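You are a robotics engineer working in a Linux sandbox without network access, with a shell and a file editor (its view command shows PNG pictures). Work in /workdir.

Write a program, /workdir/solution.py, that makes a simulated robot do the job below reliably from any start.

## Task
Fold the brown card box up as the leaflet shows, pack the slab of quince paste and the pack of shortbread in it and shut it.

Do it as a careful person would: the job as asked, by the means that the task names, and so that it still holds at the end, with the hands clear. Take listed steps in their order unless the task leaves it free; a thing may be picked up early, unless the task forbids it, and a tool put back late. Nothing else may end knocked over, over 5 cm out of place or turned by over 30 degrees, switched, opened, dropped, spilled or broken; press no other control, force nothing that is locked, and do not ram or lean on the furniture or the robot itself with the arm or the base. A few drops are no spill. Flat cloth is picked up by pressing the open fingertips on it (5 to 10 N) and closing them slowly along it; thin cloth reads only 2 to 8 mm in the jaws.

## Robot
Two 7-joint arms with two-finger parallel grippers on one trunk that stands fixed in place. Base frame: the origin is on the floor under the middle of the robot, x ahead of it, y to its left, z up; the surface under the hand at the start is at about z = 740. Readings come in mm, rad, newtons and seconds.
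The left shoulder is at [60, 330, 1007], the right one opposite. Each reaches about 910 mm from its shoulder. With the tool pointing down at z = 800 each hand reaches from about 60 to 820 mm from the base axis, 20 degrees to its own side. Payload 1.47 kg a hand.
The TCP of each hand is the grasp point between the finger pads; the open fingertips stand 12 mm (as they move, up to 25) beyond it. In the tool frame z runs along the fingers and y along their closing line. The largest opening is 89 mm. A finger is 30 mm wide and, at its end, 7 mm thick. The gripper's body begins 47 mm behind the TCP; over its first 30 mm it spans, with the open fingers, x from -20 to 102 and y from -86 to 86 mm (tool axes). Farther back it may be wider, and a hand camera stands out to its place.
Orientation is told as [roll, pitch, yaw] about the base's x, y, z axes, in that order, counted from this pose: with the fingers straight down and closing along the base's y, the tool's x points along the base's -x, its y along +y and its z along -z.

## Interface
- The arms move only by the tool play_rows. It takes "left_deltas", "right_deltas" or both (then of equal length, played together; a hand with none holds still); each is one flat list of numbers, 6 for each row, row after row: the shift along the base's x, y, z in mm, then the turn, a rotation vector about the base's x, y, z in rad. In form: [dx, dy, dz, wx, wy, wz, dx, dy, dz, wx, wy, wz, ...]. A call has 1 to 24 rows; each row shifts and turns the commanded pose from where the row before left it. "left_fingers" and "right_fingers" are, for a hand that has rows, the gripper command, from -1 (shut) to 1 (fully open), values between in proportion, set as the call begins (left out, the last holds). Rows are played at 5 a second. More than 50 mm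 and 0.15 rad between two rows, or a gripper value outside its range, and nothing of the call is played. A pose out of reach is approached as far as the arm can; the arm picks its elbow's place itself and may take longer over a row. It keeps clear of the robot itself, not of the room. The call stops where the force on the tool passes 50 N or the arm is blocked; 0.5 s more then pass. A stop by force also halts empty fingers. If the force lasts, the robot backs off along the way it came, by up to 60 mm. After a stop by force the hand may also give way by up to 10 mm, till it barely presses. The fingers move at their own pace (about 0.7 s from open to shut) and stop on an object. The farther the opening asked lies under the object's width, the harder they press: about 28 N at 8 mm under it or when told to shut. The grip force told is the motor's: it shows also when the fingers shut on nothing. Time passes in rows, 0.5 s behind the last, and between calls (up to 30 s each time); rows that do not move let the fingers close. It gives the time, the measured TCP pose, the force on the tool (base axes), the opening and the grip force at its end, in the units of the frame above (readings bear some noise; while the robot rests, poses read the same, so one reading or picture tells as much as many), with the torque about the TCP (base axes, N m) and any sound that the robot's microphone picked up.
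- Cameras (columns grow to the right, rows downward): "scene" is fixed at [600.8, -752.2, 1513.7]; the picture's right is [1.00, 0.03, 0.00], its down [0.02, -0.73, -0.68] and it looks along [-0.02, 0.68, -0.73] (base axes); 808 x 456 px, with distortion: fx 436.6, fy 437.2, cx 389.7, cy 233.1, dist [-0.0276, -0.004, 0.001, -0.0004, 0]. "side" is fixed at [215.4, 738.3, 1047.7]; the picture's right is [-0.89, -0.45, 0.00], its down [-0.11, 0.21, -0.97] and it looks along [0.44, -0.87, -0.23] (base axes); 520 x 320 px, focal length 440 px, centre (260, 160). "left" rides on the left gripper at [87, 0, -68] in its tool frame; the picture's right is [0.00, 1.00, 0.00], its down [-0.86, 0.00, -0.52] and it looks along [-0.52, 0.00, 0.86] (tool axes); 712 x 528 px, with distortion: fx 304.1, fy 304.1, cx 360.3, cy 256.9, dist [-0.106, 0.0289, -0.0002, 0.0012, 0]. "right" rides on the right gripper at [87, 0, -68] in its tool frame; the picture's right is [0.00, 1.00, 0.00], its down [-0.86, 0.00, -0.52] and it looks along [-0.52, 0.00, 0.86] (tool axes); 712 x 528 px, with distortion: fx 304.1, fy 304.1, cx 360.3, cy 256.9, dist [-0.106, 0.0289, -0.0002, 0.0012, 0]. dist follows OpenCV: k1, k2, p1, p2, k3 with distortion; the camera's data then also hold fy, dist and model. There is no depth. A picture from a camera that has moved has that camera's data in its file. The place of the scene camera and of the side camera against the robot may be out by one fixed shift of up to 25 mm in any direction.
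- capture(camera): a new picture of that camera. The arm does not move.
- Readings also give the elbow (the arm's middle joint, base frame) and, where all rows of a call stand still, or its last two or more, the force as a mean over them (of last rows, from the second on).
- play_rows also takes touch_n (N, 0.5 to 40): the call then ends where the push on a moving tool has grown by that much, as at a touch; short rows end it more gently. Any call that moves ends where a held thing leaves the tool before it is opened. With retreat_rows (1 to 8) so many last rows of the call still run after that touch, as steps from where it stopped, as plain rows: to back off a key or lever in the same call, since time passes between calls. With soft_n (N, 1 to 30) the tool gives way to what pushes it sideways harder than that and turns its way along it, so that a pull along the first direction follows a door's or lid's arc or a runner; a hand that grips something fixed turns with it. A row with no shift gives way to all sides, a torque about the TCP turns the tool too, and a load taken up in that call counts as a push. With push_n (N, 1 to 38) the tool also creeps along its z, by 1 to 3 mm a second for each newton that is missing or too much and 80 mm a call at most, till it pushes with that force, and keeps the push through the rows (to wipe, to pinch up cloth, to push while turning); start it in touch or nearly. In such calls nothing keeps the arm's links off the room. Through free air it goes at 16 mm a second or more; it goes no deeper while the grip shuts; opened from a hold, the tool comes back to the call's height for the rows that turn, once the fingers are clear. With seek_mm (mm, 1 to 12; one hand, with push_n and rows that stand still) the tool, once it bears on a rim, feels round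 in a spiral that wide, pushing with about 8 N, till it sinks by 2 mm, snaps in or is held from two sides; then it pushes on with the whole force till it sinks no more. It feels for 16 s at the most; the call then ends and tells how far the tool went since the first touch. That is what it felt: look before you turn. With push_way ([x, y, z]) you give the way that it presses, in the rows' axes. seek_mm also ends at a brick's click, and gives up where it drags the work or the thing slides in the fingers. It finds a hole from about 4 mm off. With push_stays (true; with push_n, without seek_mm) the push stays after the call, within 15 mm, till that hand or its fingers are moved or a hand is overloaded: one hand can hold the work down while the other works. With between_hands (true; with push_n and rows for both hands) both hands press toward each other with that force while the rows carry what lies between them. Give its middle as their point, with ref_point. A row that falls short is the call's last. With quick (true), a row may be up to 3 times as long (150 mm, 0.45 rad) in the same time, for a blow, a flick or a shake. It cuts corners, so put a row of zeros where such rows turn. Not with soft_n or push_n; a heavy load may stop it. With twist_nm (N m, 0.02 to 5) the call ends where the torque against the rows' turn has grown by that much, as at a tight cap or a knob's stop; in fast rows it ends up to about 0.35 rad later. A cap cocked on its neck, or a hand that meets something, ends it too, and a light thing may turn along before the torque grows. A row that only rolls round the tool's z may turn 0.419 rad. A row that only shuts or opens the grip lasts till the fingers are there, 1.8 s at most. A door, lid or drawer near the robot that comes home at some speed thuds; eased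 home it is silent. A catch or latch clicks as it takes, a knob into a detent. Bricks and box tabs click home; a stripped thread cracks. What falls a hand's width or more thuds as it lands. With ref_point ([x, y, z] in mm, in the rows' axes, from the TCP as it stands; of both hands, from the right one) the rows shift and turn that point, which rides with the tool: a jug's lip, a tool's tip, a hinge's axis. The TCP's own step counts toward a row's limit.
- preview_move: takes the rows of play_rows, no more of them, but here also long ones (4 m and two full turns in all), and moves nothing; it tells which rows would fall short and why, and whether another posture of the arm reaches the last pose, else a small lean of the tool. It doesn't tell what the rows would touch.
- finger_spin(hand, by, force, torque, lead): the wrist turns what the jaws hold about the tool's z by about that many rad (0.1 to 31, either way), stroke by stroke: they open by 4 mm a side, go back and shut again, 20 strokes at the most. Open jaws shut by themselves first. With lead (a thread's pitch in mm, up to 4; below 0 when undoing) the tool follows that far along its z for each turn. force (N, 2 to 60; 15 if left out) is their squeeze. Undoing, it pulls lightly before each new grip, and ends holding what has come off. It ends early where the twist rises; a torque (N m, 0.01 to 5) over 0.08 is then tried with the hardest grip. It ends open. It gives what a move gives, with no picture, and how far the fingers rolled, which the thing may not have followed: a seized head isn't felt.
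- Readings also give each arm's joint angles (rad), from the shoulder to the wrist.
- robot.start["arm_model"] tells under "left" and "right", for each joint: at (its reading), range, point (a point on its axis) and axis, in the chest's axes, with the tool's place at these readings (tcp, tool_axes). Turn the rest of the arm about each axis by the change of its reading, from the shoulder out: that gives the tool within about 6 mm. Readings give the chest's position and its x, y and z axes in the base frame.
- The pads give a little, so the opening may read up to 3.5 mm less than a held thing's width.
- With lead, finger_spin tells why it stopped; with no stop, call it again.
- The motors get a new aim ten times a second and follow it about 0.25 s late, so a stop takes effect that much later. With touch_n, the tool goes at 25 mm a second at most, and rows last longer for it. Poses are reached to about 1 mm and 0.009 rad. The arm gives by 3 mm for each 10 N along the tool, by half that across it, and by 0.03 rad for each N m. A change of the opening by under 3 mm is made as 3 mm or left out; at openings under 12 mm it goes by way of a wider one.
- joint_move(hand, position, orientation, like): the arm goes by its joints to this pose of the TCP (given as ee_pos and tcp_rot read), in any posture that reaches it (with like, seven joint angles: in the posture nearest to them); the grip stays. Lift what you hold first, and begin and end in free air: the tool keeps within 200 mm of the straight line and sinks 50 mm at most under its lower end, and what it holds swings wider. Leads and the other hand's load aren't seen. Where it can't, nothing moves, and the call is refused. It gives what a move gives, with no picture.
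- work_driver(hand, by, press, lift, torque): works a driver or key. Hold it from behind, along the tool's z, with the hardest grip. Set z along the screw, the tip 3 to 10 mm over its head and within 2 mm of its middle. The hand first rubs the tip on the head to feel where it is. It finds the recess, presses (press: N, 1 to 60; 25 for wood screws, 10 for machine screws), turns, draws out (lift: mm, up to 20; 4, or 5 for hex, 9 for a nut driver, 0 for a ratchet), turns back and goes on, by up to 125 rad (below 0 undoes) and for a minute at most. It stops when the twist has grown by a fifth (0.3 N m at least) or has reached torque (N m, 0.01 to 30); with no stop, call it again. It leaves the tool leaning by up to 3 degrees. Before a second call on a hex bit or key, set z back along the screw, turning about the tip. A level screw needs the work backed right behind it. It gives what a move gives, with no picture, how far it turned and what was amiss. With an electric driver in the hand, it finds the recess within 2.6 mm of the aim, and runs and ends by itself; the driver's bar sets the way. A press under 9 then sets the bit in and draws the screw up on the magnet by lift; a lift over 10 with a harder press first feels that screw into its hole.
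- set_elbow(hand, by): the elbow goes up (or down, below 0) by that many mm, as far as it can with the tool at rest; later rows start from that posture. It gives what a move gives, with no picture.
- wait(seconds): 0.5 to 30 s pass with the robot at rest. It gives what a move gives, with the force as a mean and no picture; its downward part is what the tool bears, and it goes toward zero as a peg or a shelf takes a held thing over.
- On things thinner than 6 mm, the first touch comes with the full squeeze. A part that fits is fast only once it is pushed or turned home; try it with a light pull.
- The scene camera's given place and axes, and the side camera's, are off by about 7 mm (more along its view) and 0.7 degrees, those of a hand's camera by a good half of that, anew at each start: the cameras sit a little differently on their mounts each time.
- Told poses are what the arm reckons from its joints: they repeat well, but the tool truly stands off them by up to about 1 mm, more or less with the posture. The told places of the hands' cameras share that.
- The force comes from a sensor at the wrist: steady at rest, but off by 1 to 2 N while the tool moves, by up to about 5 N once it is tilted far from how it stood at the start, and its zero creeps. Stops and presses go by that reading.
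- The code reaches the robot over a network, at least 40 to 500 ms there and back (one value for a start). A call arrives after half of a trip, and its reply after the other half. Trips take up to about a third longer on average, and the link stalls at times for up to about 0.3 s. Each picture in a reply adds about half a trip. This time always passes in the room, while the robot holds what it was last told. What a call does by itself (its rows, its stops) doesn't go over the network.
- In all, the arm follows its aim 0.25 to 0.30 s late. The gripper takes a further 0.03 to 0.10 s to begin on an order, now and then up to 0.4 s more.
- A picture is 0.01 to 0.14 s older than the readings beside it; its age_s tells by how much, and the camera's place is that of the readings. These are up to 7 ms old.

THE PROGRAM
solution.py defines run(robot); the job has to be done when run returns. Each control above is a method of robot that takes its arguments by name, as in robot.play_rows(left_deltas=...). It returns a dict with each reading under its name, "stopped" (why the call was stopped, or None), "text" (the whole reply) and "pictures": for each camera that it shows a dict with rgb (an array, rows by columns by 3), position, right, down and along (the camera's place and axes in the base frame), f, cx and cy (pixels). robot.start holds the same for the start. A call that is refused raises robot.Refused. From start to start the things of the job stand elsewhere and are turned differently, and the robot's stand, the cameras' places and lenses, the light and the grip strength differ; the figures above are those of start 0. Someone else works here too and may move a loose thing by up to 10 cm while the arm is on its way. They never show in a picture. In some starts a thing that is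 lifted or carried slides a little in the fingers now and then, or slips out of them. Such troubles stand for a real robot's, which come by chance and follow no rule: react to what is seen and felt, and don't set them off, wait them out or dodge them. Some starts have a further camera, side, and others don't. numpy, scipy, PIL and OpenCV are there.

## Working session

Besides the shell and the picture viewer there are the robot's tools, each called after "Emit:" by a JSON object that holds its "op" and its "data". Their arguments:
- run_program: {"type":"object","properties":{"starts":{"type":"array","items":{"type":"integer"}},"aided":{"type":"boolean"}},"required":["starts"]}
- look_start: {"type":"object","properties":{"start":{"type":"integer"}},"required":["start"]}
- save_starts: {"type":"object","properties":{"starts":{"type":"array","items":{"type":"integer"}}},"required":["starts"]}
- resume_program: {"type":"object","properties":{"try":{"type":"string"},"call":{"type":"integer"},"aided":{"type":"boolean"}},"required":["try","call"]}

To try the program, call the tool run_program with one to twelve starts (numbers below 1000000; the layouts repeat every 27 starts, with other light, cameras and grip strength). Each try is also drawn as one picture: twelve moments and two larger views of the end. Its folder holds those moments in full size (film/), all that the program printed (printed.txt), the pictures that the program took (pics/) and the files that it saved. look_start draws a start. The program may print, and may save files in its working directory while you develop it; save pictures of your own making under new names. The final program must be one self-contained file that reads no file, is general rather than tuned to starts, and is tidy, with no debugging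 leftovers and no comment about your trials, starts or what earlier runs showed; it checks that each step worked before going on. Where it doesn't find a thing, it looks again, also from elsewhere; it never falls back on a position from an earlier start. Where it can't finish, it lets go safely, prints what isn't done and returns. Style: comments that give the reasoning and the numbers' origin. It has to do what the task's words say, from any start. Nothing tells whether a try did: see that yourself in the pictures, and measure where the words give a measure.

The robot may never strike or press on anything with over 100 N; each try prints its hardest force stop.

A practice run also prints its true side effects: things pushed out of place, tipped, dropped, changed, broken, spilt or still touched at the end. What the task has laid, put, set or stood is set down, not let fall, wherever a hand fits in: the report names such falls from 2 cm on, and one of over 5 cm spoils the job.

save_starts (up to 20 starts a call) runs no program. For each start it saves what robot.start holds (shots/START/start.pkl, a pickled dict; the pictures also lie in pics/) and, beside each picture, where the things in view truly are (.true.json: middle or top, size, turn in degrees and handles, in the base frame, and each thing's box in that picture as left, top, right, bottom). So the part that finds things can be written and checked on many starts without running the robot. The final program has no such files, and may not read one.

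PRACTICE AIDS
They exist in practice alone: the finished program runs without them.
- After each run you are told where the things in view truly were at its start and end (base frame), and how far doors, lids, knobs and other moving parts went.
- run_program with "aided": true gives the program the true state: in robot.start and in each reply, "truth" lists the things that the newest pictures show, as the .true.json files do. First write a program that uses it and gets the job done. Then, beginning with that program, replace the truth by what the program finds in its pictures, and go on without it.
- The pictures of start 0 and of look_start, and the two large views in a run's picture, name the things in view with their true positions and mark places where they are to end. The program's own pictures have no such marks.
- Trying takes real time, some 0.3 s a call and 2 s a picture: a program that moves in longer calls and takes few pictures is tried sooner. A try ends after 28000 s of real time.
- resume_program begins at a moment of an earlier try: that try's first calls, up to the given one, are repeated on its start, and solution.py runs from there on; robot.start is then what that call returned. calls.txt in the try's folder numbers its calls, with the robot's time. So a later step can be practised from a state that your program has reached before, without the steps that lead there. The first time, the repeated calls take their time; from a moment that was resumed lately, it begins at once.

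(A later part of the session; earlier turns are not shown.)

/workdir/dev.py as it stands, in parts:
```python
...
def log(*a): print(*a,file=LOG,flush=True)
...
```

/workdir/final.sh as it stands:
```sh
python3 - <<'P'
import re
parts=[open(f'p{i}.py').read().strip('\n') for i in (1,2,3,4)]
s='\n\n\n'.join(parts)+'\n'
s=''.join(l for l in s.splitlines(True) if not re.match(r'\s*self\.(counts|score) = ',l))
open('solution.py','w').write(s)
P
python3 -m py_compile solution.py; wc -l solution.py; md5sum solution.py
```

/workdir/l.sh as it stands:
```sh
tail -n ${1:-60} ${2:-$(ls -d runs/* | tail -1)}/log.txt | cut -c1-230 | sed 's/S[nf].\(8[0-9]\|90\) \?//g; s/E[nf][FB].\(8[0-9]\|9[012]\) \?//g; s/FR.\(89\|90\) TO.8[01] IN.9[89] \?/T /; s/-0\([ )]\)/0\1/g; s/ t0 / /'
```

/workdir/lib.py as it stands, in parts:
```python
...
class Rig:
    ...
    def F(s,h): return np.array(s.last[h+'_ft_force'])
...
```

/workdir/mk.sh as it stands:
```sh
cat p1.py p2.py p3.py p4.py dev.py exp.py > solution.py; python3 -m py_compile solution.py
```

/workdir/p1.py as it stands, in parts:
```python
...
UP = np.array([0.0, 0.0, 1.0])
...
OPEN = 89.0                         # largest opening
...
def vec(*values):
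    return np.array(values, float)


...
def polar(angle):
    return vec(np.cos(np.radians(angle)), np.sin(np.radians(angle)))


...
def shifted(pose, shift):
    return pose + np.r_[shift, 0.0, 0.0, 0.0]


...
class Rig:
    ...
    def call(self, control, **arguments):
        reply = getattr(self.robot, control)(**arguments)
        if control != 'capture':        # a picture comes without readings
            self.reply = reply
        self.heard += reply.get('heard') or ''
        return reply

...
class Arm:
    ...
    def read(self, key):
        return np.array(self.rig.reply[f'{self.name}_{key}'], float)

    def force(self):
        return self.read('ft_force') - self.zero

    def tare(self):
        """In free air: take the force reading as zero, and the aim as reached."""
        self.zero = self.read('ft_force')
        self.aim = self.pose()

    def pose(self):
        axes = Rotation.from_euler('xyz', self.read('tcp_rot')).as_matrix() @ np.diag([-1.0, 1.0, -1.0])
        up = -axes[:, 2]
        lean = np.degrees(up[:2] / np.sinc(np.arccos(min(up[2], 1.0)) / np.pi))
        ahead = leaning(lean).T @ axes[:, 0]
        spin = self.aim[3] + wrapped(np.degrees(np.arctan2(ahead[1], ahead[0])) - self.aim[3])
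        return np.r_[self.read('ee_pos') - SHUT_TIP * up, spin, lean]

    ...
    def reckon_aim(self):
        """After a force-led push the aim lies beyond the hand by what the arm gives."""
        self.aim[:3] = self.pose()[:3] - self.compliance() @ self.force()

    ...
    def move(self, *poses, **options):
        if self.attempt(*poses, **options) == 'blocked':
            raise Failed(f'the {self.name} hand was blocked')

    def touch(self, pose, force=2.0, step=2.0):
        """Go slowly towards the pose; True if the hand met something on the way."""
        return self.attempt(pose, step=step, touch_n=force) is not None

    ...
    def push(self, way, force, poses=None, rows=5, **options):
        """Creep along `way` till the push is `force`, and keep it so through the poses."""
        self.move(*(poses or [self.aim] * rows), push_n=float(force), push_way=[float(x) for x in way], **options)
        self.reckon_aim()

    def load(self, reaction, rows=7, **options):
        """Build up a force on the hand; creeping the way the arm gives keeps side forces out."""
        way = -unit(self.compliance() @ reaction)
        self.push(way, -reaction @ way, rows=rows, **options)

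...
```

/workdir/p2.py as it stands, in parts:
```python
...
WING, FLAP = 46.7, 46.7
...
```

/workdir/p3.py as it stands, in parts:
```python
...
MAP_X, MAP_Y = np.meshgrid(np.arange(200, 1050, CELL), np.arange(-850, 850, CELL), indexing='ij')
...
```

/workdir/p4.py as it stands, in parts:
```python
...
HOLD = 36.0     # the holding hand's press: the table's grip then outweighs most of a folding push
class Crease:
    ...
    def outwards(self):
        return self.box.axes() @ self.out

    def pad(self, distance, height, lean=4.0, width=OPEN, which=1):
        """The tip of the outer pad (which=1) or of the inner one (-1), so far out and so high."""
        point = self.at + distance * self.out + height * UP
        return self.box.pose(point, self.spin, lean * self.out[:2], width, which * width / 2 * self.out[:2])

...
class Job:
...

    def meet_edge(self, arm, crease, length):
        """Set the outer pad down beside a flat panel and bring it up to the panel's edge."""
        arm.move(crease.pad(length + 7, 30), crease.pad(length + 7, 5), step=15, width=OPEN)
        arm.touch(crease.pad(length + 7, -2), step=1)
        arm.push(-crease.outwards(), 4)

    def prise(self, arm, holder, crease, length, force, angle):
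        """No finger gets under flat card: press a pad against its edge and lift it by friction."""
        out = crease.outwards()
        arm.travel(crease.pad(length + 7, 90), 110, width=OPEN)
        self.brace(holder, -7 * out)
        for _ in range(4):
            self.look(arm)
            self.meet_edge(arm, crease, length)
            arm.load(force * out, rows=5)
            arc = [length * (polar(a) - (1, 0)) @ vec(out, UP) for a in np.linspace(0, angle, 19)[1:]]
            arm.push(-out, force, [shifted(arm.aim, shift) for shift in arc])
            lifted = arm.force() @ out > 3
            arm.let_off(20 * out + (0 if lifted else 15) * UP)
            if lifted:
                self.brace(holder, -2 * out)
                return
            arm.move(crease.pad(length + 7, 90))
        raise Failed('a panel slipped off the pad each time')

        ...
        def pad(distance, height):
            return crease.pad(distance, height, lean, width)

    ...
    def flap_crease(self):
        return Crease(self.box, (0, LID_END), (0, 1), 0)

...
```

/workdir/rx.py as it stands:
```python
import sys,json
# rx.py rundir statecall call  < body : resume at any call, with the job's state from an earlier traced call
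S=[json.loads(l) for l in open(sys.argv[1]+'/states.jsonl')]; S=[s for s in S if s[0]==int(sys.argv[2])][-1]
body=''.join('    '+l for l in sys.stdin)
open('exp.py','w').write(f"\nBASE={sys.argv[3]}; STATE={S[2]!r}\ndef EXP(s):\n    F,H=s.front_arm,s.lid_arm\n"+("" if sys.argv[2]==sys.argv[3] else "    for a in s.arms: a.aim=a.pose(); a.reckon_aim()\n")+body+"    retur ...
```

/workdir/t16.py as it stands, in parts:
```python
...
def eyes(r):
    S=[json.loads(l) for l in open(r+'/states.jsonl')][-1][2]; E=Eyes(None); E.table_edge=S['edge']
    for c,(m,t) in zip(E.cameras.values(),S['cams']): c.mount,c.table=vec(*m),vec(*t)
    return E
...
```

```bash
cd /workdir && python3 - <<'P'
s=open('p4.py').read()
def rep(a,b):
    global s
    assert s.count(a)==1,(s.count(a),a)
    s=s.replace(a,b)
rep('''    def meet_edge(self, arm, crease, length):
        """Set the outer pad down beside a flat panel and bring it up to the panel's edge."""
        arm.move(crease.pad(length + 7, 30), crease.pad(length + 7, 5), step=15, width=OPEN)
        arm.touch(crease.pad(length + 7, -2), step=1)
        arm.push(-crease.outwards(), 4)
''','''    def press_edge(self, arm, crease, length, force):
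        """Set the outer pad down beside a flat panel and press it on the panel's edge; False if it missed."""
        out = crease.outwards()
        arm.move(crease.pad(length + 7, 30), crease.pad(length + 7, 5), step=15, width=OPEN)
        arm.touch(crease.pad(length + 7, -2), step=1)
        # The loading stroke may slant upwards, so the pad has to bear on the edge before it begins.
        for _ in range(3):
            arm.push(-out, 4)
            if arm.force() @ out > 2.5:
                break
        arm.load(force * out, rows=5)
        return arm.force() @ out > force / 2
''')
rep('''            self.meet_edge(arm, crease, length)
            arm.load(force * out, rows=5)
            arc = [length * (polar(a) - (1, 0)) @ vec(out, UP) for a in np.linspace(0, angle, 19)[1:]]
            arm.push(-out, force, [shifted(arm.aim, shift) for shift in arc])
            lifted = arm.force() @ out > 3
''','''            lifted = False
            if self.press_edge(arm, crease, length, force):
                start = arm.pose()
                arc = [length * (polar(a) - (1, 0)) @ vec(out, UP) for a in np.linspace(0, angle, 19)[1:]]
                arm.push(-out, force, [shifted(arm.aim, shift) for shift in arc])
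                # The arc leads in by up to 30 mm. A pad that slips off creeps on, and may bear on something else.
                lifted = arm.force() @ out > 3 and (start - arm.pose())[:3] @ out < 45
''')
open('p4.py','w').write(s)
P
python3 rx.py runs/079_start137 225 202 <<'B'
s.box.place=vec(457.8,-123.1,0); s.eyes.table_edge=350.0; s.eyes.bare=MAP_X>350
s.rig.call('capture',camera='left')
for a in s.arms: a.zero[:]=0; a.aim=a.pose()
H.press=0; F.press=HOLD; F.reckon_aim(); H.tare()
arm=H; crease=s.flap_crease(); out=crease.outwards(); length=FLAP; force=17
for _ in range(3):
    arm.push(-out, 4)
    if arm.force() @ out > 2.5: break
arm.load(force * out, rows=5)
start=arm.pose()
arc = [length * (polar(a) - (1, 0)) @ vec(out, UP) for a in np.linspace(0, 45, 19)[1:]]
arm.push(-out, force, [shifted(arm.aim, shift) for shift in arc])
log(arm.force()@out,(start - arm.pose())[:3] @ out)
s.rig.call('capture',camera='left')
B
sh mk.sh
```

```text
(no output)
```

Emit:
{"op": "resume_program", "data": {"try": "083_start171", "call": 202, "aided": true}}

```text
start 171: the program ran to its end; ended at 516 s after 6 calls; force stops 0; side effects: treat box lid is still touched; treat box flap is still touched; picture: runs/088_start171/film.png
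truly, at the start (base frame, mm): brown card box middle [517.0, -196.0, 741.0], turned 12.0 degrees; slab of quince paste middle [549.0, -515.0, 748.0], turned 104.0 degrees; brown card box inside top [516.0, -195.0, 743.0], turned 12.0 degrees; pack of shortbread middle [706.0, 264.0, 748.0], turned -105.0 degrees; brown card box lid middle [469.0, 22.0, 741.0], turned to 0.0 degrees (shut 90.0, open 0.0); brown card box lid flap middle [447.0, 124.0, 741.0], turned to 0.0 degrees (shut 90.0, open 0.0); brown card box left lid wing middle [368.0, 3.0, 741.0], turned to 0.0 degrees (shut 90.0, open 0.0); brown card box right lid wing middle [570.0, 47.0, 741.0], turned to 0.0 degrees (shut 90.0, open 0.0); brown card box inner wall middle [554.0, -368.0, 741.0], turned to -0.0 degrees (shut 90.0, open 0.0); brown card box left front ear middle [429.0, -331.0, 741.0], turned to -0.0 degrees (shut 90.0, open 0.0); brown card box wall top middle [547.0, -338.0, 741.0], turned to -0.0 degrees (shut 90.0, open 0.0); brown card box back wall middle [492.0, -85.0, 741.0], turned to -0.0 degrees (shut 90.0, open 0.0); brown card box front wall middle [541.0, -308.0, 741.0], turned to -0.0 degrees (shut 90.0, open 0.0); brown card box left back ear middle [381.0, -110.0, 741.0], turned to 0.0 degrees (shut 90.0, open 0.0); brown card box right back ear middle [604.0, -62.0, 741.0], turned to 0.0 degrees (shut 90.0, open 0.0); brown card box left side middle [405.0, -221.0, 741.0], turned to -0.0 degrees (shut 90.0, open 0.0)
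truly, at the end (base frame, mm): brown card box middle [457.0, -124.0, 742.0], turned 0.0 degrees; slab of quince paste middle [549.0, -515.0, 748.0], turned 104.0 degrees; brown card box inside top [457.0, -123.0, 743.0], turned 0.0 degrees; pack of shortbread middle [706.0, 264.0, 748.0], turned -105.0 degrees; brown card box lid flap middle [458.0, 194.0, 760.0], turned to 55.1 degrees (shut 90.0, open 0.0); brown card box back wall middle [457.0, -10.0, 741.0], turned to -0.1 degrees (shut 90.0, open 0.0); brown card box lid middle [458.0, 99.0, 741.0], turned to 0.1 degrees (shut 90.0, open 0.0); brown card box left back ear middle [400.0, -39.0, 770.0], turned to 85.5 degrees (shut 90.0, open 0.0); brown card box right back ear middle [515.0, -40.0, 770.0], turned to 88.3 degrees (shut 90.0, open 0.0); brown card box left lid wing middle [354.0, 102.0, 742.0], turned to 0.4 degrees (shut 90.0, open 0.0); brown card box right lid wing middle [561.0, 102.0, 742.0], turned to 0.4 degrees (shut 90.0, open 0.0); brown card box left side middle [370.0, -124.0, 769.0], turned to 88.8 degrees (shut 90.0, open 0.0); brown card box right side middle [544.0, -124.0, 769.0], turned to 88.8 degrees (shut 90.0, open 0.0); brown card box wall top middle [457.0, -208.0, 797.0], turned to 81.4 degrees (shut 90.0, open 0.0); brown card box front wall middle [457.0, -211.0, 769.0], turned to 89.5 degrees (shut 90.0, open 0.0); leaflet middle [829.0, -196.0, 873.0], turned -99.0 degrees
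truly, parts that move: brown card box lid turns from 90 (shut) to 0 (open) degrees: 0 at the start, 0 to 0.2 on the way, 0.1 at the end; brown card box lid flap turns from 90 (shut) to 0 (open) degrees: 0 at the start, 0 to 55.1 on the way, 55.1 at the end; brown card box left lid wing turns from 90 (shut) to 0 (open) degrees: 0 at the start, 0 to 0.4 on the way, 0.4 at the end; brown card box right lid wing turns from 90 (shut) to 0 (open) degrees: 0 at the start, 0 to 0.4 on the way, 0.4 at the end; brown card box inner wall turns from 90 (shut) to 0 (open) degrees: -0 at the start, -0 to -0 on the way, -0 at the end; brown card box left front ear turns from 90 (shut) to 0 (open) degrees: -0 at the start, -0 to -0 on the way, -0 at the end; brown card box wall top turns from 90 (shut) to 0 (open) degrees: -0 at the start, -0 to 81.4 on the way, 81.4 at the end; brown card box back wall turns from 90 (shut) to 0 (open) degrees: -0 at the start, -0.1 to -0 on the way, -0.1 at the end
```

```bash
cd /workdir && sh l.sh 8; sh final.sh; awk 'length>120' solution.py | head; grep -n "meet_edge" solution.py; mkdir -p old/v089 && cp p1.py p2.py p3.py p4.py solution.py old/v089/; python3 -m pyflakes solution.py 2>&1 | head
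```

```text
204 H(0 307 -9) f(0 0 0) w89 Ff(0 -6 36)  | 457 -124 0 FR=90 TO=81 
205 H(0 305 -9) f(0 4 0) w89 Ff(0 -7 36)  
206 H(1 305 -9) f(0 18 0) w89 Ff(-1 -7 36)  
207 H(1 285 28) f(-3 11 9) w89 Ff(0 -7 36)  | 457 -124 0 FR=90 TO=81 FL=55 
10.6 19.875191821544632
DONE | 457 -124 0 FR=90 TO=81 FL=55 [([549.0, -515.0, 748.0], 104.0), ([706.0, 264.0, 748.0], -105.0)]
1554 solution.py
aa23fbb06c1e0379b012942e74c19564  solution.py
python3.13: No module named pyflakes
```

Emit:
{"op": "run_program", "data": {"starts": [198,215,189,190,192,196,201,203,207,210,212,214], "aided": false}}

```text
start 198: the program ran to its end; ended at 893 s after 374 calls; force stops 0; side effects: none; picture: runs/089_start198/film.png
truly, at the start (base frame, mm): brown card box middle [517.0, -196.0, 741.0], turned 12.0 degrees; slab of quince paste middle [549.0, -515.0, 748.0], turned 104.0 degrees; brown card box inside top [516.0, -195.0, 743.0], turned 12.0 degrees; pack of shortbread middle [706.0, 264.0, 748.0], turned -105.0 degrees; brown card box left lid wing middle [368.0, 3.0, 741.0], turned to 0.0 degrees (shut 90.0, open 0.0); brown card box lid middle [469.0, 22.0, 741.0], turned to 0.0 degrees (shut 90.0, open 0.0); brown card box left side middle [405.0, -221.0, 741.0], turned to -0.0 degrees (shut 90.0, open 0.0); brown card box lid flap middle [447.0, 124.0, 741.0], turned to 0.0 degrees (shut 90.0, open 0.0); brown card box left front ear middle [429.0, -331.0, 741.0], turned to -0.0 degrees (shut 90.0, open 0.0); brown card box left back ear middle [381.0, -110.0, 741.0], turned to 0.0 degrees (shut 90.0, open 0.0); brown card box back wall middle [492.0, -85.0, 741.0], turned to -0.0 degrees (shut 90.0, open 0.0); brown card box front wall middle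 [541.0, -308.0, 741.0], turned to -0.0 degrees (shut 90.0, open 0.0); brown card box right lid wing middle [570.0, 47.0, 741.0], turned to 0.0 degrees (shut 90.0, open 0.0); brown card box wall top middle [547.0, -338.0, 741.0], turned to -0.0 degrees (shut 90.0, open 0.0); brown card box inner wall middle [554.0, -368.0, 741.0], turned to -0.0 degrees (shut 90.0, open 0.0); brown card box right back ear middle [604.0, -62.0, 741.0], turned to 0.0 degrees (shut 90.0, open 0.0)
truly, at the end (base frame, mm): brown card box middle [463.0, -121.0, 741.0], turned 0.0 degrees; slab of quince paste middle [463.0, -153.0, 751.0], turned -180.0 degrees; brown card box inside top [463.0, -119.0, 743.0], turned 0.0 degrees; pack of shortbread middle [462.0, -83.0, 751.0], turned 180.0 degrees; brown card box wall top middle [462.0, -204.0, 797.0], turned to 80.5 degrees (shut 90.0, open 0.0); brown card box front wall middle [462.0, -208.0, 769.0], turned to 89.6 degrees (shut 90.0, open 0.0); brown card box left front ear middle [404.0, -204.0, 769.0], turned to 89.6 degrees (shut 90.0, open 0.0); brown card box inner wall middle [462.0, -200.0, 770.0], turned to 98.6 degrees (shut 90.0, open 0.0); brown card box lid flap middle [462.0, -196.0, 770.0], turned to 86.5 degrees (shut 90.0, open 0.0); brown card box right front ear middle [519.0, -205.0, 769.0], turned to 89.6 degrees (shut 90.0, open 0.0); brown card box lid middle [463.0, -114.0, 795.0], turned to 93.3 degrees (shut 90.0, open 0.0); brown card box left side middle [376.0, -120.0, 769.0], turned to 89.5 degrees (shut 90.0, open 0.0); brown card box left lid wing middle [381.0, -116.0, 773.0], turned to 91.1 degrees (shut 90.0, open 0.0); brown card box right lid wing middle [544.0, -117.0, 773.0], turned to 92.2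 degrees (shut 90.0, open 0.0); brown card box right side middle [549.0, -121.0, 769.0], turned to 89.5 degrees (shut 90.0, open 0.0); brown card box back wall middle [463.0, -33.0, 769.0], turned to 87.9 degrees (shut 90.0, open 0.0)
truly, parts that move: brown card box left lid wing turns from 90 (shut) to 0 (open) degrees: 0 at the start, 0 to 152.4 on the way, 91.1 at the end; brown card box lid turns from 90 (shut) to 0 (open) degrees: 0 at the start, -0.4 to 93.3 on the way, 93.3 at the end; brown card box left side turns from 90 (shut) to 0 (open) degrees: -0 at the start, -0 to 134.9 on the way, 89.5 at the end; brown card box lid flap turns from 90 (shut) to 0 (open) degrees: 0 at the start, 0 to 108 on the way, 86.5 at the end; brown card box left front ear turns from 90 (shut) to 0 (open) degrees: -0 at the start, -1.2 to 144.3 on the way, 89.6 at the end; brown card box left back ear turns from 90 (shut) to 0 (open) degrees: 0 at the start, -1.1 to 149.9 on the way, 89.8 at the end; brown card box back wall turns from 90 (shut) to 0 (open) degrees: -0 at the start, -2 to 90.5 on the way, 87.9 at the end; brown card box front wall turns from 90 (shut) to 0 (open) degrees: -0 at the start, -0 to 91.1 on the way, 89.6 at the end
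The box is folded, packed and shut.

start 215: the program ran to its end; ended at 1016 s after 430 calls; force stops 0; side effects: none; picture: runs/089_start215/film.png
truly, at the start (base frame, mm): brown card box middle [636.0, -243.0, 741.0], turned 16.0 degrees; slab of quince paste middle [772.0, -604.0, 748.0], turned 26.0 degrees; brown card box inside top [635.0, -242.0, 743.0], turned 16.0 degrees; pack of shortbread middle [644.0, 198.0, 748.0], turned -50.0 degrees; brown card box lid middle [576.0, -28.0, 741.0], turned to -0.0 degrees (shut 90.0, open 0.0); brown card box lid flap middle [548.0, 72.0, 741.0], turned to 0.0 degrees (shut 90.0, open 0.0); brown card box left lid wing middle [475.0, -53.0, 741.0], turned to 0.0 degrees (shut 90.0, open 0.0); brown card box right lid wing middle [675.0, 3.0, 741.0], turned to 0.0 degrees (shut 90.0, open 0.0); brown card box back wall middle [605.0, -133.0, 741.0], turned to -0.0 degrees (shut 90.0, open 0.0); brown card box left back ear middle [496.0, -165.0, 741.0], turned to 0.0 degrees (shut 90.0, open 0.0); brown card box right back ear middle [715.0, -104.0, 741.0], turned to 0.0 degrees (shut 90.0, open 0.0); brown card box left side middle [526.0, -274.0, 741.0], turned to -0.0 degrees (shut 90.0, open 0.0); brown card box right side middle [746.0, -213.0, 741.0], turned to -0.0 degrees (shut 90.0, open 0.0)
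truly, at the end (base frame, mm): brown card box middle [568.0, -120.0, 741.0], turned -4.0 degrees; slab of quince paste middle [557.0, -152.0, 751.0], turned -6.0 degrees; brown card box inside top [569.0, -119.0, 743.0], turned -4.0 degrees; pack of shortbread middle [573.0, -83.0, 751.0], turned -3.0 degrees; brown card box wall top middle [563.0, -204.0, 797.0], turned to 81.0 degrees (shut 90.0, open 0.0); brown card box front wall middle [563.0, -207.0, 769.0], turned to 89.6 degrees (shut 90.0, open 0.0); brown card box inner wall middle [563.0, -200.0, 770.0], turned to 98.1 degrees (shut 90.0, open 0.0); brown card box left front ear middle [506.0, -200.0, 769.0], turned to 89.6 degrees (shut 90.0, open 0.0); brown card box lid flap middle [564.0, -197.0, 769.0], turned to 88.5 degrees (shut 90.0, open 0.0); brown card box right front ear middle [621.0, -207.0, 769.0], turned to 89.6 degrees (shut 90.0, open 0.0); brown card box lid middle [569.0, -115.0, 794.0], turned to 91.7 degrees (shut 90.0, open 0.0); brown card box left lid wing middle [488.0, -113.0, 772.0], turned to 92.8 degrees (shut 90.0, open 0.0); brown card box left side middle [482.0, -115.0, 769.0], turned to 89.4 degrees (shut 90.0, open 0.0); brown card box right lid wing middle [650.0, -123.0, 772.0], turned to 91.7 degrees (shut 90.0, open 0.0); brown card box right side middle [655.0, -126.0, 769.0], turned to 89.4 degrees (shut 90.0, open 0.0); brown card box back wall middle [574.0, -34.0, 769.0], turned to 90.0 degrees (shut 90.0, open 0.0)
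truly, parts that move: brown card box lid turns from 90 (shut) to 0 (open) degrees: -0 at the start, -1 to 91.7 on the way, 91.7 at the end; brown card box lid flap turns from 90 (shut) to 0 (open) degrees: 0 at the start, 0 to 109.1 on the way, 88.5 at the end; brown card box left lid wing turns from 90 (shut) to 0 (open) degrees: 0 at the start, -0.1 to 155.4 on the way, 92.8 at the end; brown card box right lid wing turns from 90 (shut) to 0 (open) degrees: 0 at the start, 0 to 153.6 on the way, 91.7 at the end; brown card box back wall turns from 90 (shut) to 0 (open) degrees: -0 at the start, -1.6 to 90.4 on the way, 90 at the end; brown card box left back ear turns from 90 (shut) to 0 (open) degrees: 0 at the start, -3 to 150.7 on the way, 89.6 at the end; brown card box right back ear turns from 90 (shut) to 0 (open) degrees: 0 at the start, -3.1 to 150.5 on the way, 89.6 at the end; brown card box left side turns from 90 (shut) to 0 (open) degrees: -0 at the start, -0.4 to 136 on the way, 89.4 at the end
The box is folded, packed and shut.

start 189: the program ran to its end; ended at 1003 s after 435 calls; force stops 0; side effects: none; picture: runs/089_start189/film.png
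truly, at the start (base frame, mm): brown card box middle [608.0, -78.0, 741.0], turned 7.0 degrees; slab of quince paste middle [622.0, -420.0, 748.0], turned -53.0 degrees; brown card box inside top [608.0, -76.0, 743.0], turned 7.0 degrees; pack of shortbread middle [656.0, 320.0, 748.0], turned -168.0 degrees; brown card box left lid wing middle [477.0, 134.0, 741.0], turned to 0.0 degrees (shut 90.0, open 0.0); brown card box left back ear middle [481.0, 19.0, 741.0], turned to 0.0 degrees (shut 90.0, open 0.0); brown card box lid middle [580.0, 144.0, 741.0], turned to 0.0 degrees (shut 90.0, open 0.0); brown card box back wall middle [594.0, 36.0, 741.0], turned to -0.0 degrees (shut 90.0, open 0.0); brown card box lid flap middle [567.0, 247.0, 741.0], turned to 0.0 degrees (shut 90.0, open 0.0); brown card box left side middle [495.0, -92.0, 741.0], turned to -0.0 degrees (shut 90.0, open 0.0); brown card box right lid wing middle [682.0, 160.0, 741.0], turned to 0.0 degrees (shut 90.0, open 0.0); brown card box right back ear middle [707.0, 48.0, 741.0], turned to 0.0 degrees (shut 90.0, open 0.0); brown card box left front ear middle [509.0, -204.0, 741.0], turned to -0.0 degrees (shut 90.0, open 0.0); brown card box right side middle [721.0, -64.0, 741.0], turned to -0.0 degrees (shut 90.0, open 0.0); brown card box wall top middle [626.0, -222.0, 741.0], turned to -0.0 degrees (shut 90.0, open 0.0); brown card box inner wall middle [630.0, -252.0, 741.0], turned to -0.0 degrees (shut 90.0, open 0.0)
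truly, at the end (base frame, mm): brown card box middle [564.0, -113.0, 741.0], turned -1.0 degrees; slab of quince paste middle [567.0, -142.0, 751.0], turned 0.0 degrees; brown card box inside top [564.0, -111.0, 743.0], turned -1.0 degrees; pack of shortbread middle [567.0, -74.0, 751.0], turned 179.0 degrees; brown card box wall top middle [562.0, -196.0, 797.0], turned to 81.4 degrees (shut 90.0, open 0.0); brown card box front wall middle [562.0, -200.0, 769.0], turned to 89.6 degrees (shut 90.0, open 0.0); brown card box left front ear middle [505.0, -195.0, 769.0], turned to 89.6 degrees (shut 90.0, open 0.0); brown card box inner wall middle [562.0, -193.0, 770.0], turned to 97.8 degrees (shut 90.0, open 0.0); brown card box lid flap middle [562.0, -189.0, 769.0], turned to 88.5 degrees (shut 90.0, open 0.0); brown card box right front ear middle [619.0, -198.0, 769.0], turned to 89.6 degrees (shut 90.0, open 0.0); brown card box lid middle [564.0, -108.0, 794.0], turned to 91.8 degrees (shut 90.0, open 0.0); brown card box left lid wing middle [483.0, -109.0, 772.0], turned to 91.8 degrees (shut 90.0, open 0.0); brown card box left side middle [477.0, -111.0, 769.0], turned to 89.4 degrees (shut 90.0, open 0.0); brown card box right lid wing middle [646.0, -113.0, 772.0], turned to 91.6 degrees (shut 90.0, open 0.0); brown card box right side middle [651.0, -115.0, 769.0], turned to 89.4 degrees (shut 90.0, open 0.0); brown card box back wall middle [566.0, -26.0, 769.0], turned to 90.0 degrees (shut 90.0, open 0.0)
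truly, parts that move: brown card box left lid wing turns from 90 (shut) to 0 (open) degrees: 0 at the start, 0 to 153.7 on the way, 91.8 at the end; brown card box left back ear turns from 90 (shut) to 0 (open) degrees: 0 at the start, -3.2 to 150.2 on the way, 89.6 at the end; brown card box lid turns from 90 (shut) to 0 (open) degrees: 0 at the start, -0.4 to 91.8 on the way, 91.8 at the end; brown card box back wall turns from 90 (shut) to 0 (open) degrees: -0 at the start, -1.4 to 90.4 on the way, 90 at the end; brown card box lid flap turns from 90 (shut) to 0 (open) degrees: 0 at the start, -0.1 to 107.4 on the way, 88.5 at the end; brown card box left side turns from 90 (shut) to 0 (open) degrees: -0 at the start, -0 to 136.1 on the way, 89.4 at the end; brown card box right lid wing turns from 90 (shut) to 0 (open) degrees: 0 at the start, 0 to 153.5 on the way, 91.6 at the end; brown card box right back ear turns from 90 (shut) to 0 (open) degrees: 0 at the start, -2.6 to 149.4 on the way, 89.6 at the end
The box is folded, packed and shut.

start 190: the program ran to its end; ended at 950 s after 386 calls; force stops 0; side effects: none; picture: runs/089_start190/film.png
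truly, at the start (base frame, mm): brown card box middle [572.0, -37.0, 741.0], turned -7.0 degrees; slab of quince paste middle [650.0, -476.0, 748.0], turned 33.0 degrees; brown card box inside top [572.0, -36.0, 743.0], turned -7.0 degrees; pack of shortbread middle [545.0, 409.0, 748.0], turned -76.0 degrees; brown card box inner wall middle [550.0, -212.0, 741.0], turned to -0.0 degrees (shut 90.0, open 0.0); brown card box left front ear middle [444.0, -135.0, 741.0], turned to -0.0 degrees (shut 90.0, open 0.0); brown card box wall top middle [553.0, -182.0, 741.0], turned to -0.0 degrees (shut 90.0, open 0.0); brown card box front wall middle [557.0, -151.0, 741.0], turned to -0.0 degrees (shut 90.0, open 0.0); brown card box left back ear middle [472.0, 88.0, 741.0], turned to 0.0 degrees (shut 90.0, open 0.0); brown card box left lid wing middle [497.0, 200.0, 741.0], turned to 0.0 degrees (shut 90.0, open 0.0); brown card box left side middle [458.0, -23.0, 741.0], turned to -0.0 degrees (shut 90.0, open 0.0); brown card box lid middle [599.0, 184.0, 741.0], turned to 0.0 degrees (shut 90.0, open 0.0); brown card box back wall middle [586.0, 76.0, 741.0], turned to -0.0 degrees (shut 90.0, open 0.0); brown card box right front ear middle [671.0, -163.0, 741.0], turned to -0.0 degrees (shut 90.0, open 0.0); brown card box lid flap middle [612.0, 288.0, 741.0], turned to 0.0 degrees (shut 90.0, open 0.0); brown card box right side middle [685.0, -52.0, 741.0], turned to -0.0 degrees (shut 90.0, open 0.0)
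truly, at the end (base frame, mm): brown card box middle [510.0, -113.0, 741.0], turned -1.0 degrees; slab of quince paste middle [512.0, -136.0, 751.0], turned -1.0 degrees; brown card box inside top [510.0, -112.0, 743.0], turned -1.0 degrees; pack of shortbread middle [514.0, -73.0, 751.0], turned -1.0 degrees; brown card box wall top middle [508.0, -197.0, 797.0], turned to 81.2 degrees (shut 90.0, open 0.0); brown card box front wall middle [508.0, -200.0, 769.0], turned to 89.6 degrees (shut 90.0, open 0.0); brown card box inner wall middle [508.0, -193.0, 770.0], turned to 97.9 degrees (shut 90.0, open 0.0); brown card box left front ear middle [451.0, -196.0, 769.0], turned to 89.6 degrees (shut 90.0, open 0.0); brown card box lid flap middle [508.0, -189.0, 772.0], turned to 89.0 degrees (shut 90.0, open 0.0); brown card box right front ear middle [566.0, -198.0, 769.0], turned to 89.6 degrees (shut 90.0, open 0.0); brown card box lid middle [510.0, -108.0, 796.0], turned to 91.2 degrees (shut 90.0, open 0.0); brown card box left lid wing middle [429.0, -109.0, 774.0], turned to 90.9 degrees (shut 90.0, open 0.0); brown card box left side middle [423.0, -112.0, 769.0], turned to 89.3 degrees (shut 90.0, open 0.0); brown card box right lid wing middle [592.0, -113.0, 774.0], turned to 91.6 degrees (shut 90.0, open 0.0); brown card box right side middle [597.0, -115.0, 769.0], turned to 89.3 degrees (shut 90.0, open 0.0); brown card box back wall middle [512.0, -27.0, 769.0], turned to 89.5 degrees (shut 90.0, open 0.0)
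truly, parts that move: brown card box inner wall turns from 90 (shut) to 0 (open) degrees: -0 at the start, -0.7 to 108.4 on the way, 97.9 at the end; brown card box left front ear turns from 90 (shut) to 0 (open) degrees: -0 at the start, -2.1 to 148.1 on the way, 89.6 at the end; brown card box wall top turns from 90 (shut) to 0 (open) degrees: -0 at the start, -0 to 97.7 on the way, 81.2 at the end; brown card box front wall turns from 90 (shut) to 0 (open) degrees: -0 at the start, -0 to 91.8 on the way, 89.6 at the end; brown card box left back ear turns from 90 (shut) to 0 (open) degrees: 0 at the start, -2.1 to 148 on the way, 89.6 at the end; brown card box left lid wing turns from 90 (shut) to 0 (open) degrees: 0 at the start, 0 to 152.2 on the way, 90.9 at the end; brown card box left side turns from 90 (shut) to 0 (open) degrees: -0 at the start, -0 to 135.4 on the way, 89.3 at the end; brown card box lid turns from 90 (shut) to 0 (open) degrees: 0 at the start, -0.4 to 91.2 on the way, 91.2 at the end
The box is folded, packed and shut.

start 192: the program ran to its end; ended at 993 s after 382 calls; force stops 0; side effects: none; picture: runs/089_start192/film.png
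truly, at the start (base frame, mm): brown card box middle [613.0, -29.0, 741.0], turned -7.0 degrees; slab of quince paste middle [636.0, -435.0, 748.0], turned 22.0 degrees; brown card box inside top [613.0, -28.0, 743.0], turned -7.0 degrees; pack of shortbread middle [639.0, 388.0, 748.0], turned 81.0 degrees; brown card box inner wall middle [593.0, -204.0, 741.0], turned to -0.0 degrees (shut 90.0, open 0.0); brown card box left front ear middle [487.0, -128.0, 741.0], turned to -0.0 degrees (shut 90.0, open 0.0); brown card box wall top middle [596.0, -174.0, 741.0], turned to -0.0 degrees (shut 90.0, open 0.0); brown card box front wall middle [600.0, -143.0, 741.0], turned to -0.0 degrees (shut 90.0, open 0.0); brown card box left back ear middle [512.0, 95.0, 741.0], turned to 0.0 degrees (shut 90.0, open 0.0); brown card box left lid wing middle [536.0, 208.0, 741.0], turned to 0.0 degrees (shut 90.0, open 0.0); brown card box left side middle [499.0, -16.0, 741.0], turned to -0.0 degrees (shut 90.0, open 0.0); brown card box right front ear middle [713.0, -154.0, 741.0], turned to -0.0 degrees (shut 90.0, open 0.0); brown card box back wall middle [626.0, 84.0, 741.0], turned to -0.0 degrees (shut 90.0, open 0.0); brown card box lid middle [638.0, 193.0, 741.0], turned to 0.0 degrees (shut 90.0, open 0.0); brown card box right side middle [726.0, -42.0, 741.0], turned to -0.0 degrees (shut 90.0, open 0.0); brown card box lid flap middle [650.0, 296.0, 741.0], turned to 0.0 degrees (shut 90.0, open 0.0)
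truly, at the end (base frame, mm): brown card box middle [560.0, -113.0, 741.0], turned -3.0 degrees; slab of quince paste middle [563.0, -145.0, 751.0], turned -3.0 degrees; brown card box inside top [561.0, -111.0, 743.0], turned -3.0 degrees; pack of shortbread middle [566.0, -75.0, 751.0], turned -2.0 degrees; brown card box wall top middle [556.0, -196.0, 797.0], turned to 81.1 degrees (shut 90.0, open 0.0); brown card box front wall middle [556.0, -200.0, 769.0], turned to 89.6 degrees (shut 90.0, open 0.0); brown card box inner wall middle [556.0, -193.0, 770.0], turned to 98.0 degrees (shut 90.0, open 0.0); brown card box left front ear middle [499.0, -193.0, 769.0], turned to 89.6 degrees (shut 90.0, open 0.0); brown card box lid flap middle [557.0, -189.0, 769.0], turned to 87.1 degrees (shut 90.0, open 0.0); brown card box right front ear middle [613.0, -199.0, 769.0], turned to 89.6 degrees (shut 90.0, open 0.0); brown card box lid middle [561.0, -107.0, 794.0], turned to 92.9 degrees (shut 90.0, open 0.0); brown card box left side middle [474.0, -108.0, 769.0], turned to 89.5 degrees (shut 90.0, open 0.0); brown card box left lid wing middle [480.0, -105.0, 772.0], turned to 92.3 degrees (shut 90.0, open 0.0); brown card box right lid wing middle [641.0, -114.0, 772.0], turned to 92.9 degrees (shut 90.0, open 0.0); brown card box right side middle [647.0, -117.0, 769.0], turned to 89.5 degrees (shut 90.0, open 0.0); brown card box back wall middle [565.0, -26.0, 769.0], turned to 88.8 degrees (shut 90.0, open 0.0)
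truly, parts that move: brown card box inner wall turns from 90 (shut) to 0 (open) degrees: -0 at the start, -1.3 to 108 on the way, 98 at the end; brown card box left front ear turns from 90 (shut) to 0 (open) degrees: -0 at the start, -0.2 to 143.5 on the way, 89.6 at the end; brown card box wall top turns from 90 (shut) to 0 (open) degrees: -0 at the start, -0 to 96.5 on the way, 81.1 at the end; brown card box front wall turns from 90 (shut) to 0 (open) degrees: -0 at the start, -0 to 92 on the way, 89.6 at the end; brown card box left back ear turns from 90 (shut) to 0 (open) degrees: 0 at the start, -0.5 to 150.4 on the way, 89.8 at the end; brown card box left lid wing turns from 90 (shut) to 0 (open) degrees: 0 at the start, 0 to 154.4 on the way, 92.3 at the end; brown card box left side turns from 90 (shut) to 0 (open) degrees: -0 at the start, -0 to 134.3 on the way, 89.5 at the end; brown card box right front ear turns from 90 (shut) to 0 (open) degrees: -0 at the start, -4.1 to 142 on the way, 89.6 at the end
The box is folded, packed and shut.

start 196: the program ran to its end; ended at 910 s after 371 calls; force stops 0; side effects: none; picture: runs/089_start196/film.png
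truly, at the start (base frame, mm): brown card box middle [602.0, -91.0, 741.0], turned -15.0 degrees; slab of quince paste middle [611.0, -453.0, 748.0], turned -56.0 degrees; brown card box inside top [603.0, -89.0, 743.0], turned -15.0 degrees; pack of shortbread middle [721.0, 307.0, 748.0], turned -8.0 degrees; brown card box left front ear middle [463.0, -170.0, 741.0], turned to -0.0 degrees (shut 90.0, open 0.0); brown card box inner wall middle [557.0, -260.0, 741.0], turned to -0.0 degrees (shut 90.0, open 0.0); brown card box wall top middle [565.0, -231.0, 741.0], turned to -0.0 degrees (shut 90.0, open 0.0); brown card box front wall middle [573.0, -201.0, 741.0], turned to -0.0 degrees (shut 90.0, open 0.0); brown card box left side middle [492.0, -61.0, 741.0], turned to -0.0 degrees (shut 90.0, open 0.0); brown card box right front ear middle [683.0, -229.0, 741.0], turned to -0.0 degrees (shut 90.0, open 0.0); brown card box left back ear middle [521.0, 47.0, 741.0], turned to 0.0 degrees (shut 90.0, open 0.0); brown card box right side middle [713.0, -120.0, 741.0], turned to -0.0 degrees (shut 90.0, open 0.0); brown card box back wall middle [632.0, 20.0, 741.0], turned to -0.0 degrees (shut 90.0, open 0.0)
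truly, at the end (base frame, mm): brown card box middle [560.0, -119.0, 741.0], turned -3.0 degrees; slab of quince paste middle [562.0, -151.0, 751.0], turned -2.0 degrees; brown card box inside top [560.0, -117.0, 743.0], turned -3.0 degrees; pack of shortbread middle [565.0, -80.0, 751.0], turned -2.0 degrees; brown card box wall top middle [556.0, -203.0, 797.0], turned to 80.7 degrees (shut 90.0, open 0.0); brown card box front wall middle [556.0, -206.0, 769.0], turned to 89.6 degrees (shut 90.0, open 0.0); brown card box inner wall middle [556.0, -199.0, 770.0], turned to 98.5 degrees (shut 90.0, open 0.0); brown card box left front ear middle [498.0, -200.0, 769.0], turned to 89.6 degrees (shut 90.0, open 0.0); brown card box lid flap middle [556.0, -195.0, 769.0], turned to 88.7 degrees (shut 90.0, open 0.0); brown card box right front ear middle [613.0, -205.0, 769.0], turned to 89.6 degrees (shut 90.0, open 0.0); brown card box lid middle [560.0, -114.0, 794.0], turned to 91.5 degrees (shut 90.0, open 0.0); brown card box left lid wing middle [478.0, -113.0, 773.0], turned to 91.2 degrees (shut 90.0, open 0.0); brown card box left side middle [473.0, -115.0, 769.0], turned to 89.4 degrees (shut 90.0, open 0.0); brown card box right lid wing middle [641.0, -121.0, 773.0], turned to 91.3 degrees (shut 90.0, open 0.0); brown card box right side middle [646.0, -123.0, 769.0], turned to 89.4 degrees (shut 90.0, open 0.0); brown card box back wall middle [564.0, -33.0, 769.0], turned to 90.0 degrees (shut 90.0, open 0.0)
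truly, parts that move: brown card box left front ear turns from 90 (shut) to 0 (open) degrees: -0 at the start, -1.6 to 143.9 on the way, 89.6 at the end; brown card box inner wall turns from 90 (shut) to 0 (open) degrees: -0 at the start, -0 to 109.8 on the way, 98.5 at the end; brown card box wall top turns from 90 (shut) to 0 (open) degrees: -0 at the start, -0 to 96.2 on the way, 80.7 at the end; brown card box front wall turns from 90 (shut) to 0 (open) degrees: -0 at the start, -0 to 91.4 on the way, 89.6 at the end; brown card box left side turns from 90 (shut) to 0 (open) degrees: -0 at the start, -0 to 135.1 on the way, 89.4 at the end; brown card box right front ear turns from 90 (shut) to 0 (open) degrees: -0 at the start, -2.2 to 143.3 on the way, 89.6 at the end; brown card box left back ear turns from 90 (shut) to 0 (open) degrees: 0 at the start, -1.5 to 149.7 on the way, 89.6 at the end; brown card box right side turns from 90 (shut) to 0 (open) degrees: -0 at the start, -0 to 135.5 on the way, 89.4 at the end
The box is folded, packed and shut.

start 201: the program ran to its end; ended at 1076 s after 416 calls; force stops 0; side effects: none; picture: runs/089_start201/film.png
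truly, at the start (base frame, mm): brown card box middle [643.0, 41.0, 741.0], turned 1.0 degrees; slab of quince paste middle [827.0, -310.0, 748.0], turned 92.0 degrees; brown card box inside top [643.0, 43.0, 743.0], turned 1.0 degrees; pack of shortbread middle [592.0, 476.0, 748.0], turned -51.0 degrees; brown card box left front ear middle [531.0, -74.0, 741.0], turned to -0.0 degrees (shut 90.0, open 0.0); brown card box left back ear middle [526.0, 151.0, 741.0], turned to 0.0 degrees (shut 90.0, open 0.0); brown card box left lid wing middle [534.0, 265.0, 741.0], turned to 0.0 degrees (shut 90.0, open 0.0); brown card box left side middle [528.0, 38.0, 741.0], turned to -0.0 degrees (shut 90.0, open 0.0); brown card box wall top middle [646.0, -104.0, 741.0], turned to -0.0 degrees (shut 90.0, open 0.0); brown card box inner wall middle [647.0, -135.0, 741.0], turned to -0.0 degrees (shut 90.0, open 0.0); brown card box front wall middle [645.0, -73.0, 741.0], turned to -0.0 degrees (shut 90.0, open 0.0); brown card box back wall middle [640.0, 155.0, 741.0], turned to -0.0 degrees (shut 90.0, open 0.0); brown card box lid middle [637.0, 264.0, 741.0], turned to 0.0 degrees (shut 90.0, open 0.0); brown card box lid flap middle [635.0, 369.0, 741.0], turned to 0.0 degrees (shut 90.0, open 0.0); brown card box right front ear middle [759.0, -69.0, 741.0], turned to -0.0 degrees (shut 90.0, open 0.0); brown card box right lid wing middle [741.0, 270.0, 741.0], turned to 0.0 degrees (shut 90.0, open 0.0)
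truly, at the end (base frame, mm): brown card box middle [564.0, -117.0, 741.0], turned 0.0 degrees; slab of quince paste middle [564.0, -148.0, 751.0], turned 180.0 degrees; brown card box inside top [564.0, -115.0, 743.0], turned 0.0 degrees; pack of shortbread middle [566.0, -78.0, 751.0], turned 0.0 degrees; brown card box wall top middle [563.0, -200.0, 797.0], turned to 81.1 degrees (shut 90.0, open 0.0); brown card box front wall middle [563.0, -204.0, 769.0], turned to 89.6 degrees (shut 90.0, open 0.0); brown card box inner wall middle [563.0, -197.0, 770.0], turned to 98.1 degrees (shut 90.0, open 0.0); brown card box left front ear middle [505.0, -200.0, 769.0], turned to 89.6 degrees (shut 90.0, open 0.0); brown card box lid flap middle [563.0, -193.0, 769.0], turned to 88.3 degrees (shut 90.0, open 0.0); brown card box right front ear middle [620.0, -201.0, 769.0], turned to 89.6 degrees (shut 90.0, open 0.0); brown card box lid middle [564.0, -112.0, 794.0], turned to 91.9 degrees (shut 90.0, open 0.0); brown card box left lid wing middle [483.0, -114.0, 773.0], turned to 92.7 degrees (shut 90.0, open 0.0); brown card box left side middle [477.0, -116.0, 769.0], turned to 89.4 degrees (shut 90.0, open 0.0); brown card box right lid wing middle [645.0, -115.0, 773.0], turned to 92.4 degrees (shut 90.0, open 0.0); brown card box right side middle [650.0, -118.0, 769.0], turned to 89.4 degrees (shut 90.0, open 0.0); leaflet middle [905.0, 175.0, 873.0], turned -90.0 degrees
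truly, parts that move: brown card box left front ear turns from 90 (shut) to 0 (open) degrees: -0 at the start, -3.8 to 143.7 on the way, 89.6 at the end; brown card box left back ear turns from 90 (shut) to 0 (open) degrees: 0 at the start, -3.7 to 149.2 on the way, 89.6 at the end; brown card box left lid wing turns from 90 (shut) to 0 (open) degrees: 0 at the start, 0 to 155.3 on the way, 92.7 at the end; brown card box left side turns from 90 (shut) to 0 (open) degrees: -0 at the start, -0 to 136.5 on the way, 89.4 at the end; brown card box wall top turns from 90 (shut) to 0 (open) degrees: -0 at the start, -0 to 97.9 on the way, 81.1 at the end; brown card box inner wall turns from 90 (shut) to 0 (open) degrees: -0 at the start, -0.8 to 102.3 on the way, 98.1 at the end; brown card box front wall turns from 90 (shut) to 0 (open) degrees: -0 at the start, -0.1 to 91.6 on the way, 89.6 at the end; brown card box back wall turns from 90 (shut) to 0 (open) degrees: -0 at the start, -0.8 to 90.4 on the way, 89.7 at the end
The box is folded, packed and shut.

start 203: the program ran to its end; ended at 975 s after 391 calls; force stops 0; side effects: none; picture: runs/089_start203/film.png
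truly, at the start (base frame, mm): brown card box middle [652.0, 77.0, 741.0], turned 159.0 degrees; slab of quince paste middle [681.0, -362.0, 748.0], turned 16.0 degrees; brown card box inside top [651.0, 75.0, 743.0], turned 159.0 degrees; pack of shortbread middle [557.0, 352.0, 748.0], turned 162.0 degrees; brown card box right lid wing middle [475.0, -99.0, 741.0], turned to 0.0 degrees (shut 90.0, open 0.0); brown card box lid flap middle [536.0, -230.0, 741.0], turned to 0.0 degrees (shut 90.0, open 0.0); brown card box lid middle [573.0, -132.0, 741.0], turned to 0.0 degrees (shut 90.0, open 0.0); brown card box right back ear middle [505.0, 12.0, 741.0], turned to 0.0 degrees (shut 90.0, open 0.0); brown card box back wall middle [611.0, -30.0, 741.0], turned to -0.0 degrees (shut 90.0, open 0.0); brown card box left lid wing middle [669.0, -172.0, 741.0], turned to 0.0 degrees (shut 90.0, open 0.0); brown card box right side middle [545.0, 117.0, 741.0], turned to -0.0 degrees (shut 90.0, open 0.0); brown card box left back ear middle [719.0, -69.0, 741.0], turned to 0.0 degrees (shut 90.0, open 0.0)
truly, at the end (base frame, mm): brown card box middle [567.0, 110.0, 741.0], turned -179.0 degrees; slab of quince paste middle [560.0, 143.0, 751.0], turned 4.0 degrees; brown card box inside top [568.0, 108.0, 743.0], turned -179.0 degrees; pack of shortbread middle [570.0, 73.0, 751.0], turned -178.0 degrees; brown card box wall top middle [565.0, 194.0, 797.0], turned to 80.9 degrees (shut 90.0, open 0.0); brown card box front wall middle [565.0, 197.0, 769.0], turned to 89.6 degrees (shut 90.0, open 0.0); brown card box inner wall middle [565.0, 190.0, 770.0], turned to 98.3 degrees (shut 90.0, open 0.0); brown card box right front ear middle [508.0,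 192.0, 769.0], turned to 89.6 degrees (shut 90.0, open 0.0); brown card box lid flap middle [566.0, 186.0, 772.0], turned to 89.2 degrees (shut 90.0, open 0.0); brown card box left front ear middle [623.0, 195.0, 769.0], turned to 89.6 degrees (shut 90.0, open 0.0); brown card box lid middle [568.0, 105.0, 796.0], turned to 90.9 degrees (shut 90.0, open 0.0); brown card box right lid wing middle [486.0, 106.0, 774.0], turned to 91.0 degrees (shut 90.0, open 0.0); brown card box right side middle [481.0, 108.0, 769.0], turned to 89.3 degrees (shut 90.0, open 0.0); brown card box left lid wing middle [649.0, 110.0, 774.0], turned to 91.5 degrees (shut 90.0, open 0.0); brown card box left side middle [654.0, 112.0, 769.0], turned to 89.3 degrees (shut 90.0, open 0.0); brown card box back wall middle [570.0, 23.0, 769.0], turned to 89.6 degrees (shut 90.0, open 0.0)
truly, parts that move: brown card box right lid wing turns from 90 (shut) to 0 (open) degrees: 0 at the start, 0 to 152.5 on the way, 91 at the end; brown card box lid flap turns from 90 (shut) to 0 (open) degrees: 0 at the start, -0.1 to 105.6 on the way, 89.2 at the end; brown card box lid turns from 90 (shut) to 0 (open) degrees: 0 at the start, -0.4 to 90.9 on the way, 90.9 at the end; brown card box right back ear turns from 90 (shut) to 0 (open) degrees: 0 at the start, -1.4 to 149.6 on the way, 89.6 at the end; brown card box back wall turns from 90 (shut) to 0 (open) degrees: -0 at the start, -3.7 to 90.5 on the way, 89.6 at the end; brown card box left lid wing turns from 90 (shut) to 0 (open) degrees: 0 at the start, 0 to 153.4 on the way, 91.5 at the end; brown card box right side turns from 90 (shut) to 0 (open) degrees: -0 at the start, -0 to 135 on the way, 89.3 at the end; brown card box left back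 ear turns from 90 (shut) to 0 (open) degrees: 0 at the start, -1.2 to 150.2 on the way, 89.6 at the end
The box is folded, packed and shut.

start 207: the program ran to its end; ended at 953 s after 395 calls; force stops 0; side effects: none; picture: runs/089_start207/film.png
truly, at the start (base frame, mm): brown card box middle [611.0, -92.0, 741.0], turned 138.0 degrees; slab of quince paste middle [564.0, -538.0, 748.0], turned -29.0 degrees; brown card box inside top [610.0, -93.0, 743.0], turned 138.0 degrees; pack of shortbread middle [567.0, 227.0, 748.0], turned 66.0 degrees; brown card box right side middle [527.0, -15.0, 741.0], turned to 0.0 degrees (shut 90.0, open 0.0); brown card box right back ear middle [451.0, -99.0, 741.0], turned to 0.0 degrees (shut 90.0, open 0.0); brown card box right front ear middle [603.0, 68.0, 741.0], turned to -0.0 degrees (shut 90.0, open 0.0); brown card box right lid wing middle [382.0, -190.0, 741.0], turned to 0.0 degrees (shut 90.0, open 0.0); brown card box lid flap middle [391.0, -335.0, 741.0], turned to 0.0 degrees (shut 90.0, open 0.0); brown card box back wall middle [534.0, -177.0, 741.0], turned to -0.0 degrees (shut 90.0, open 0.0)
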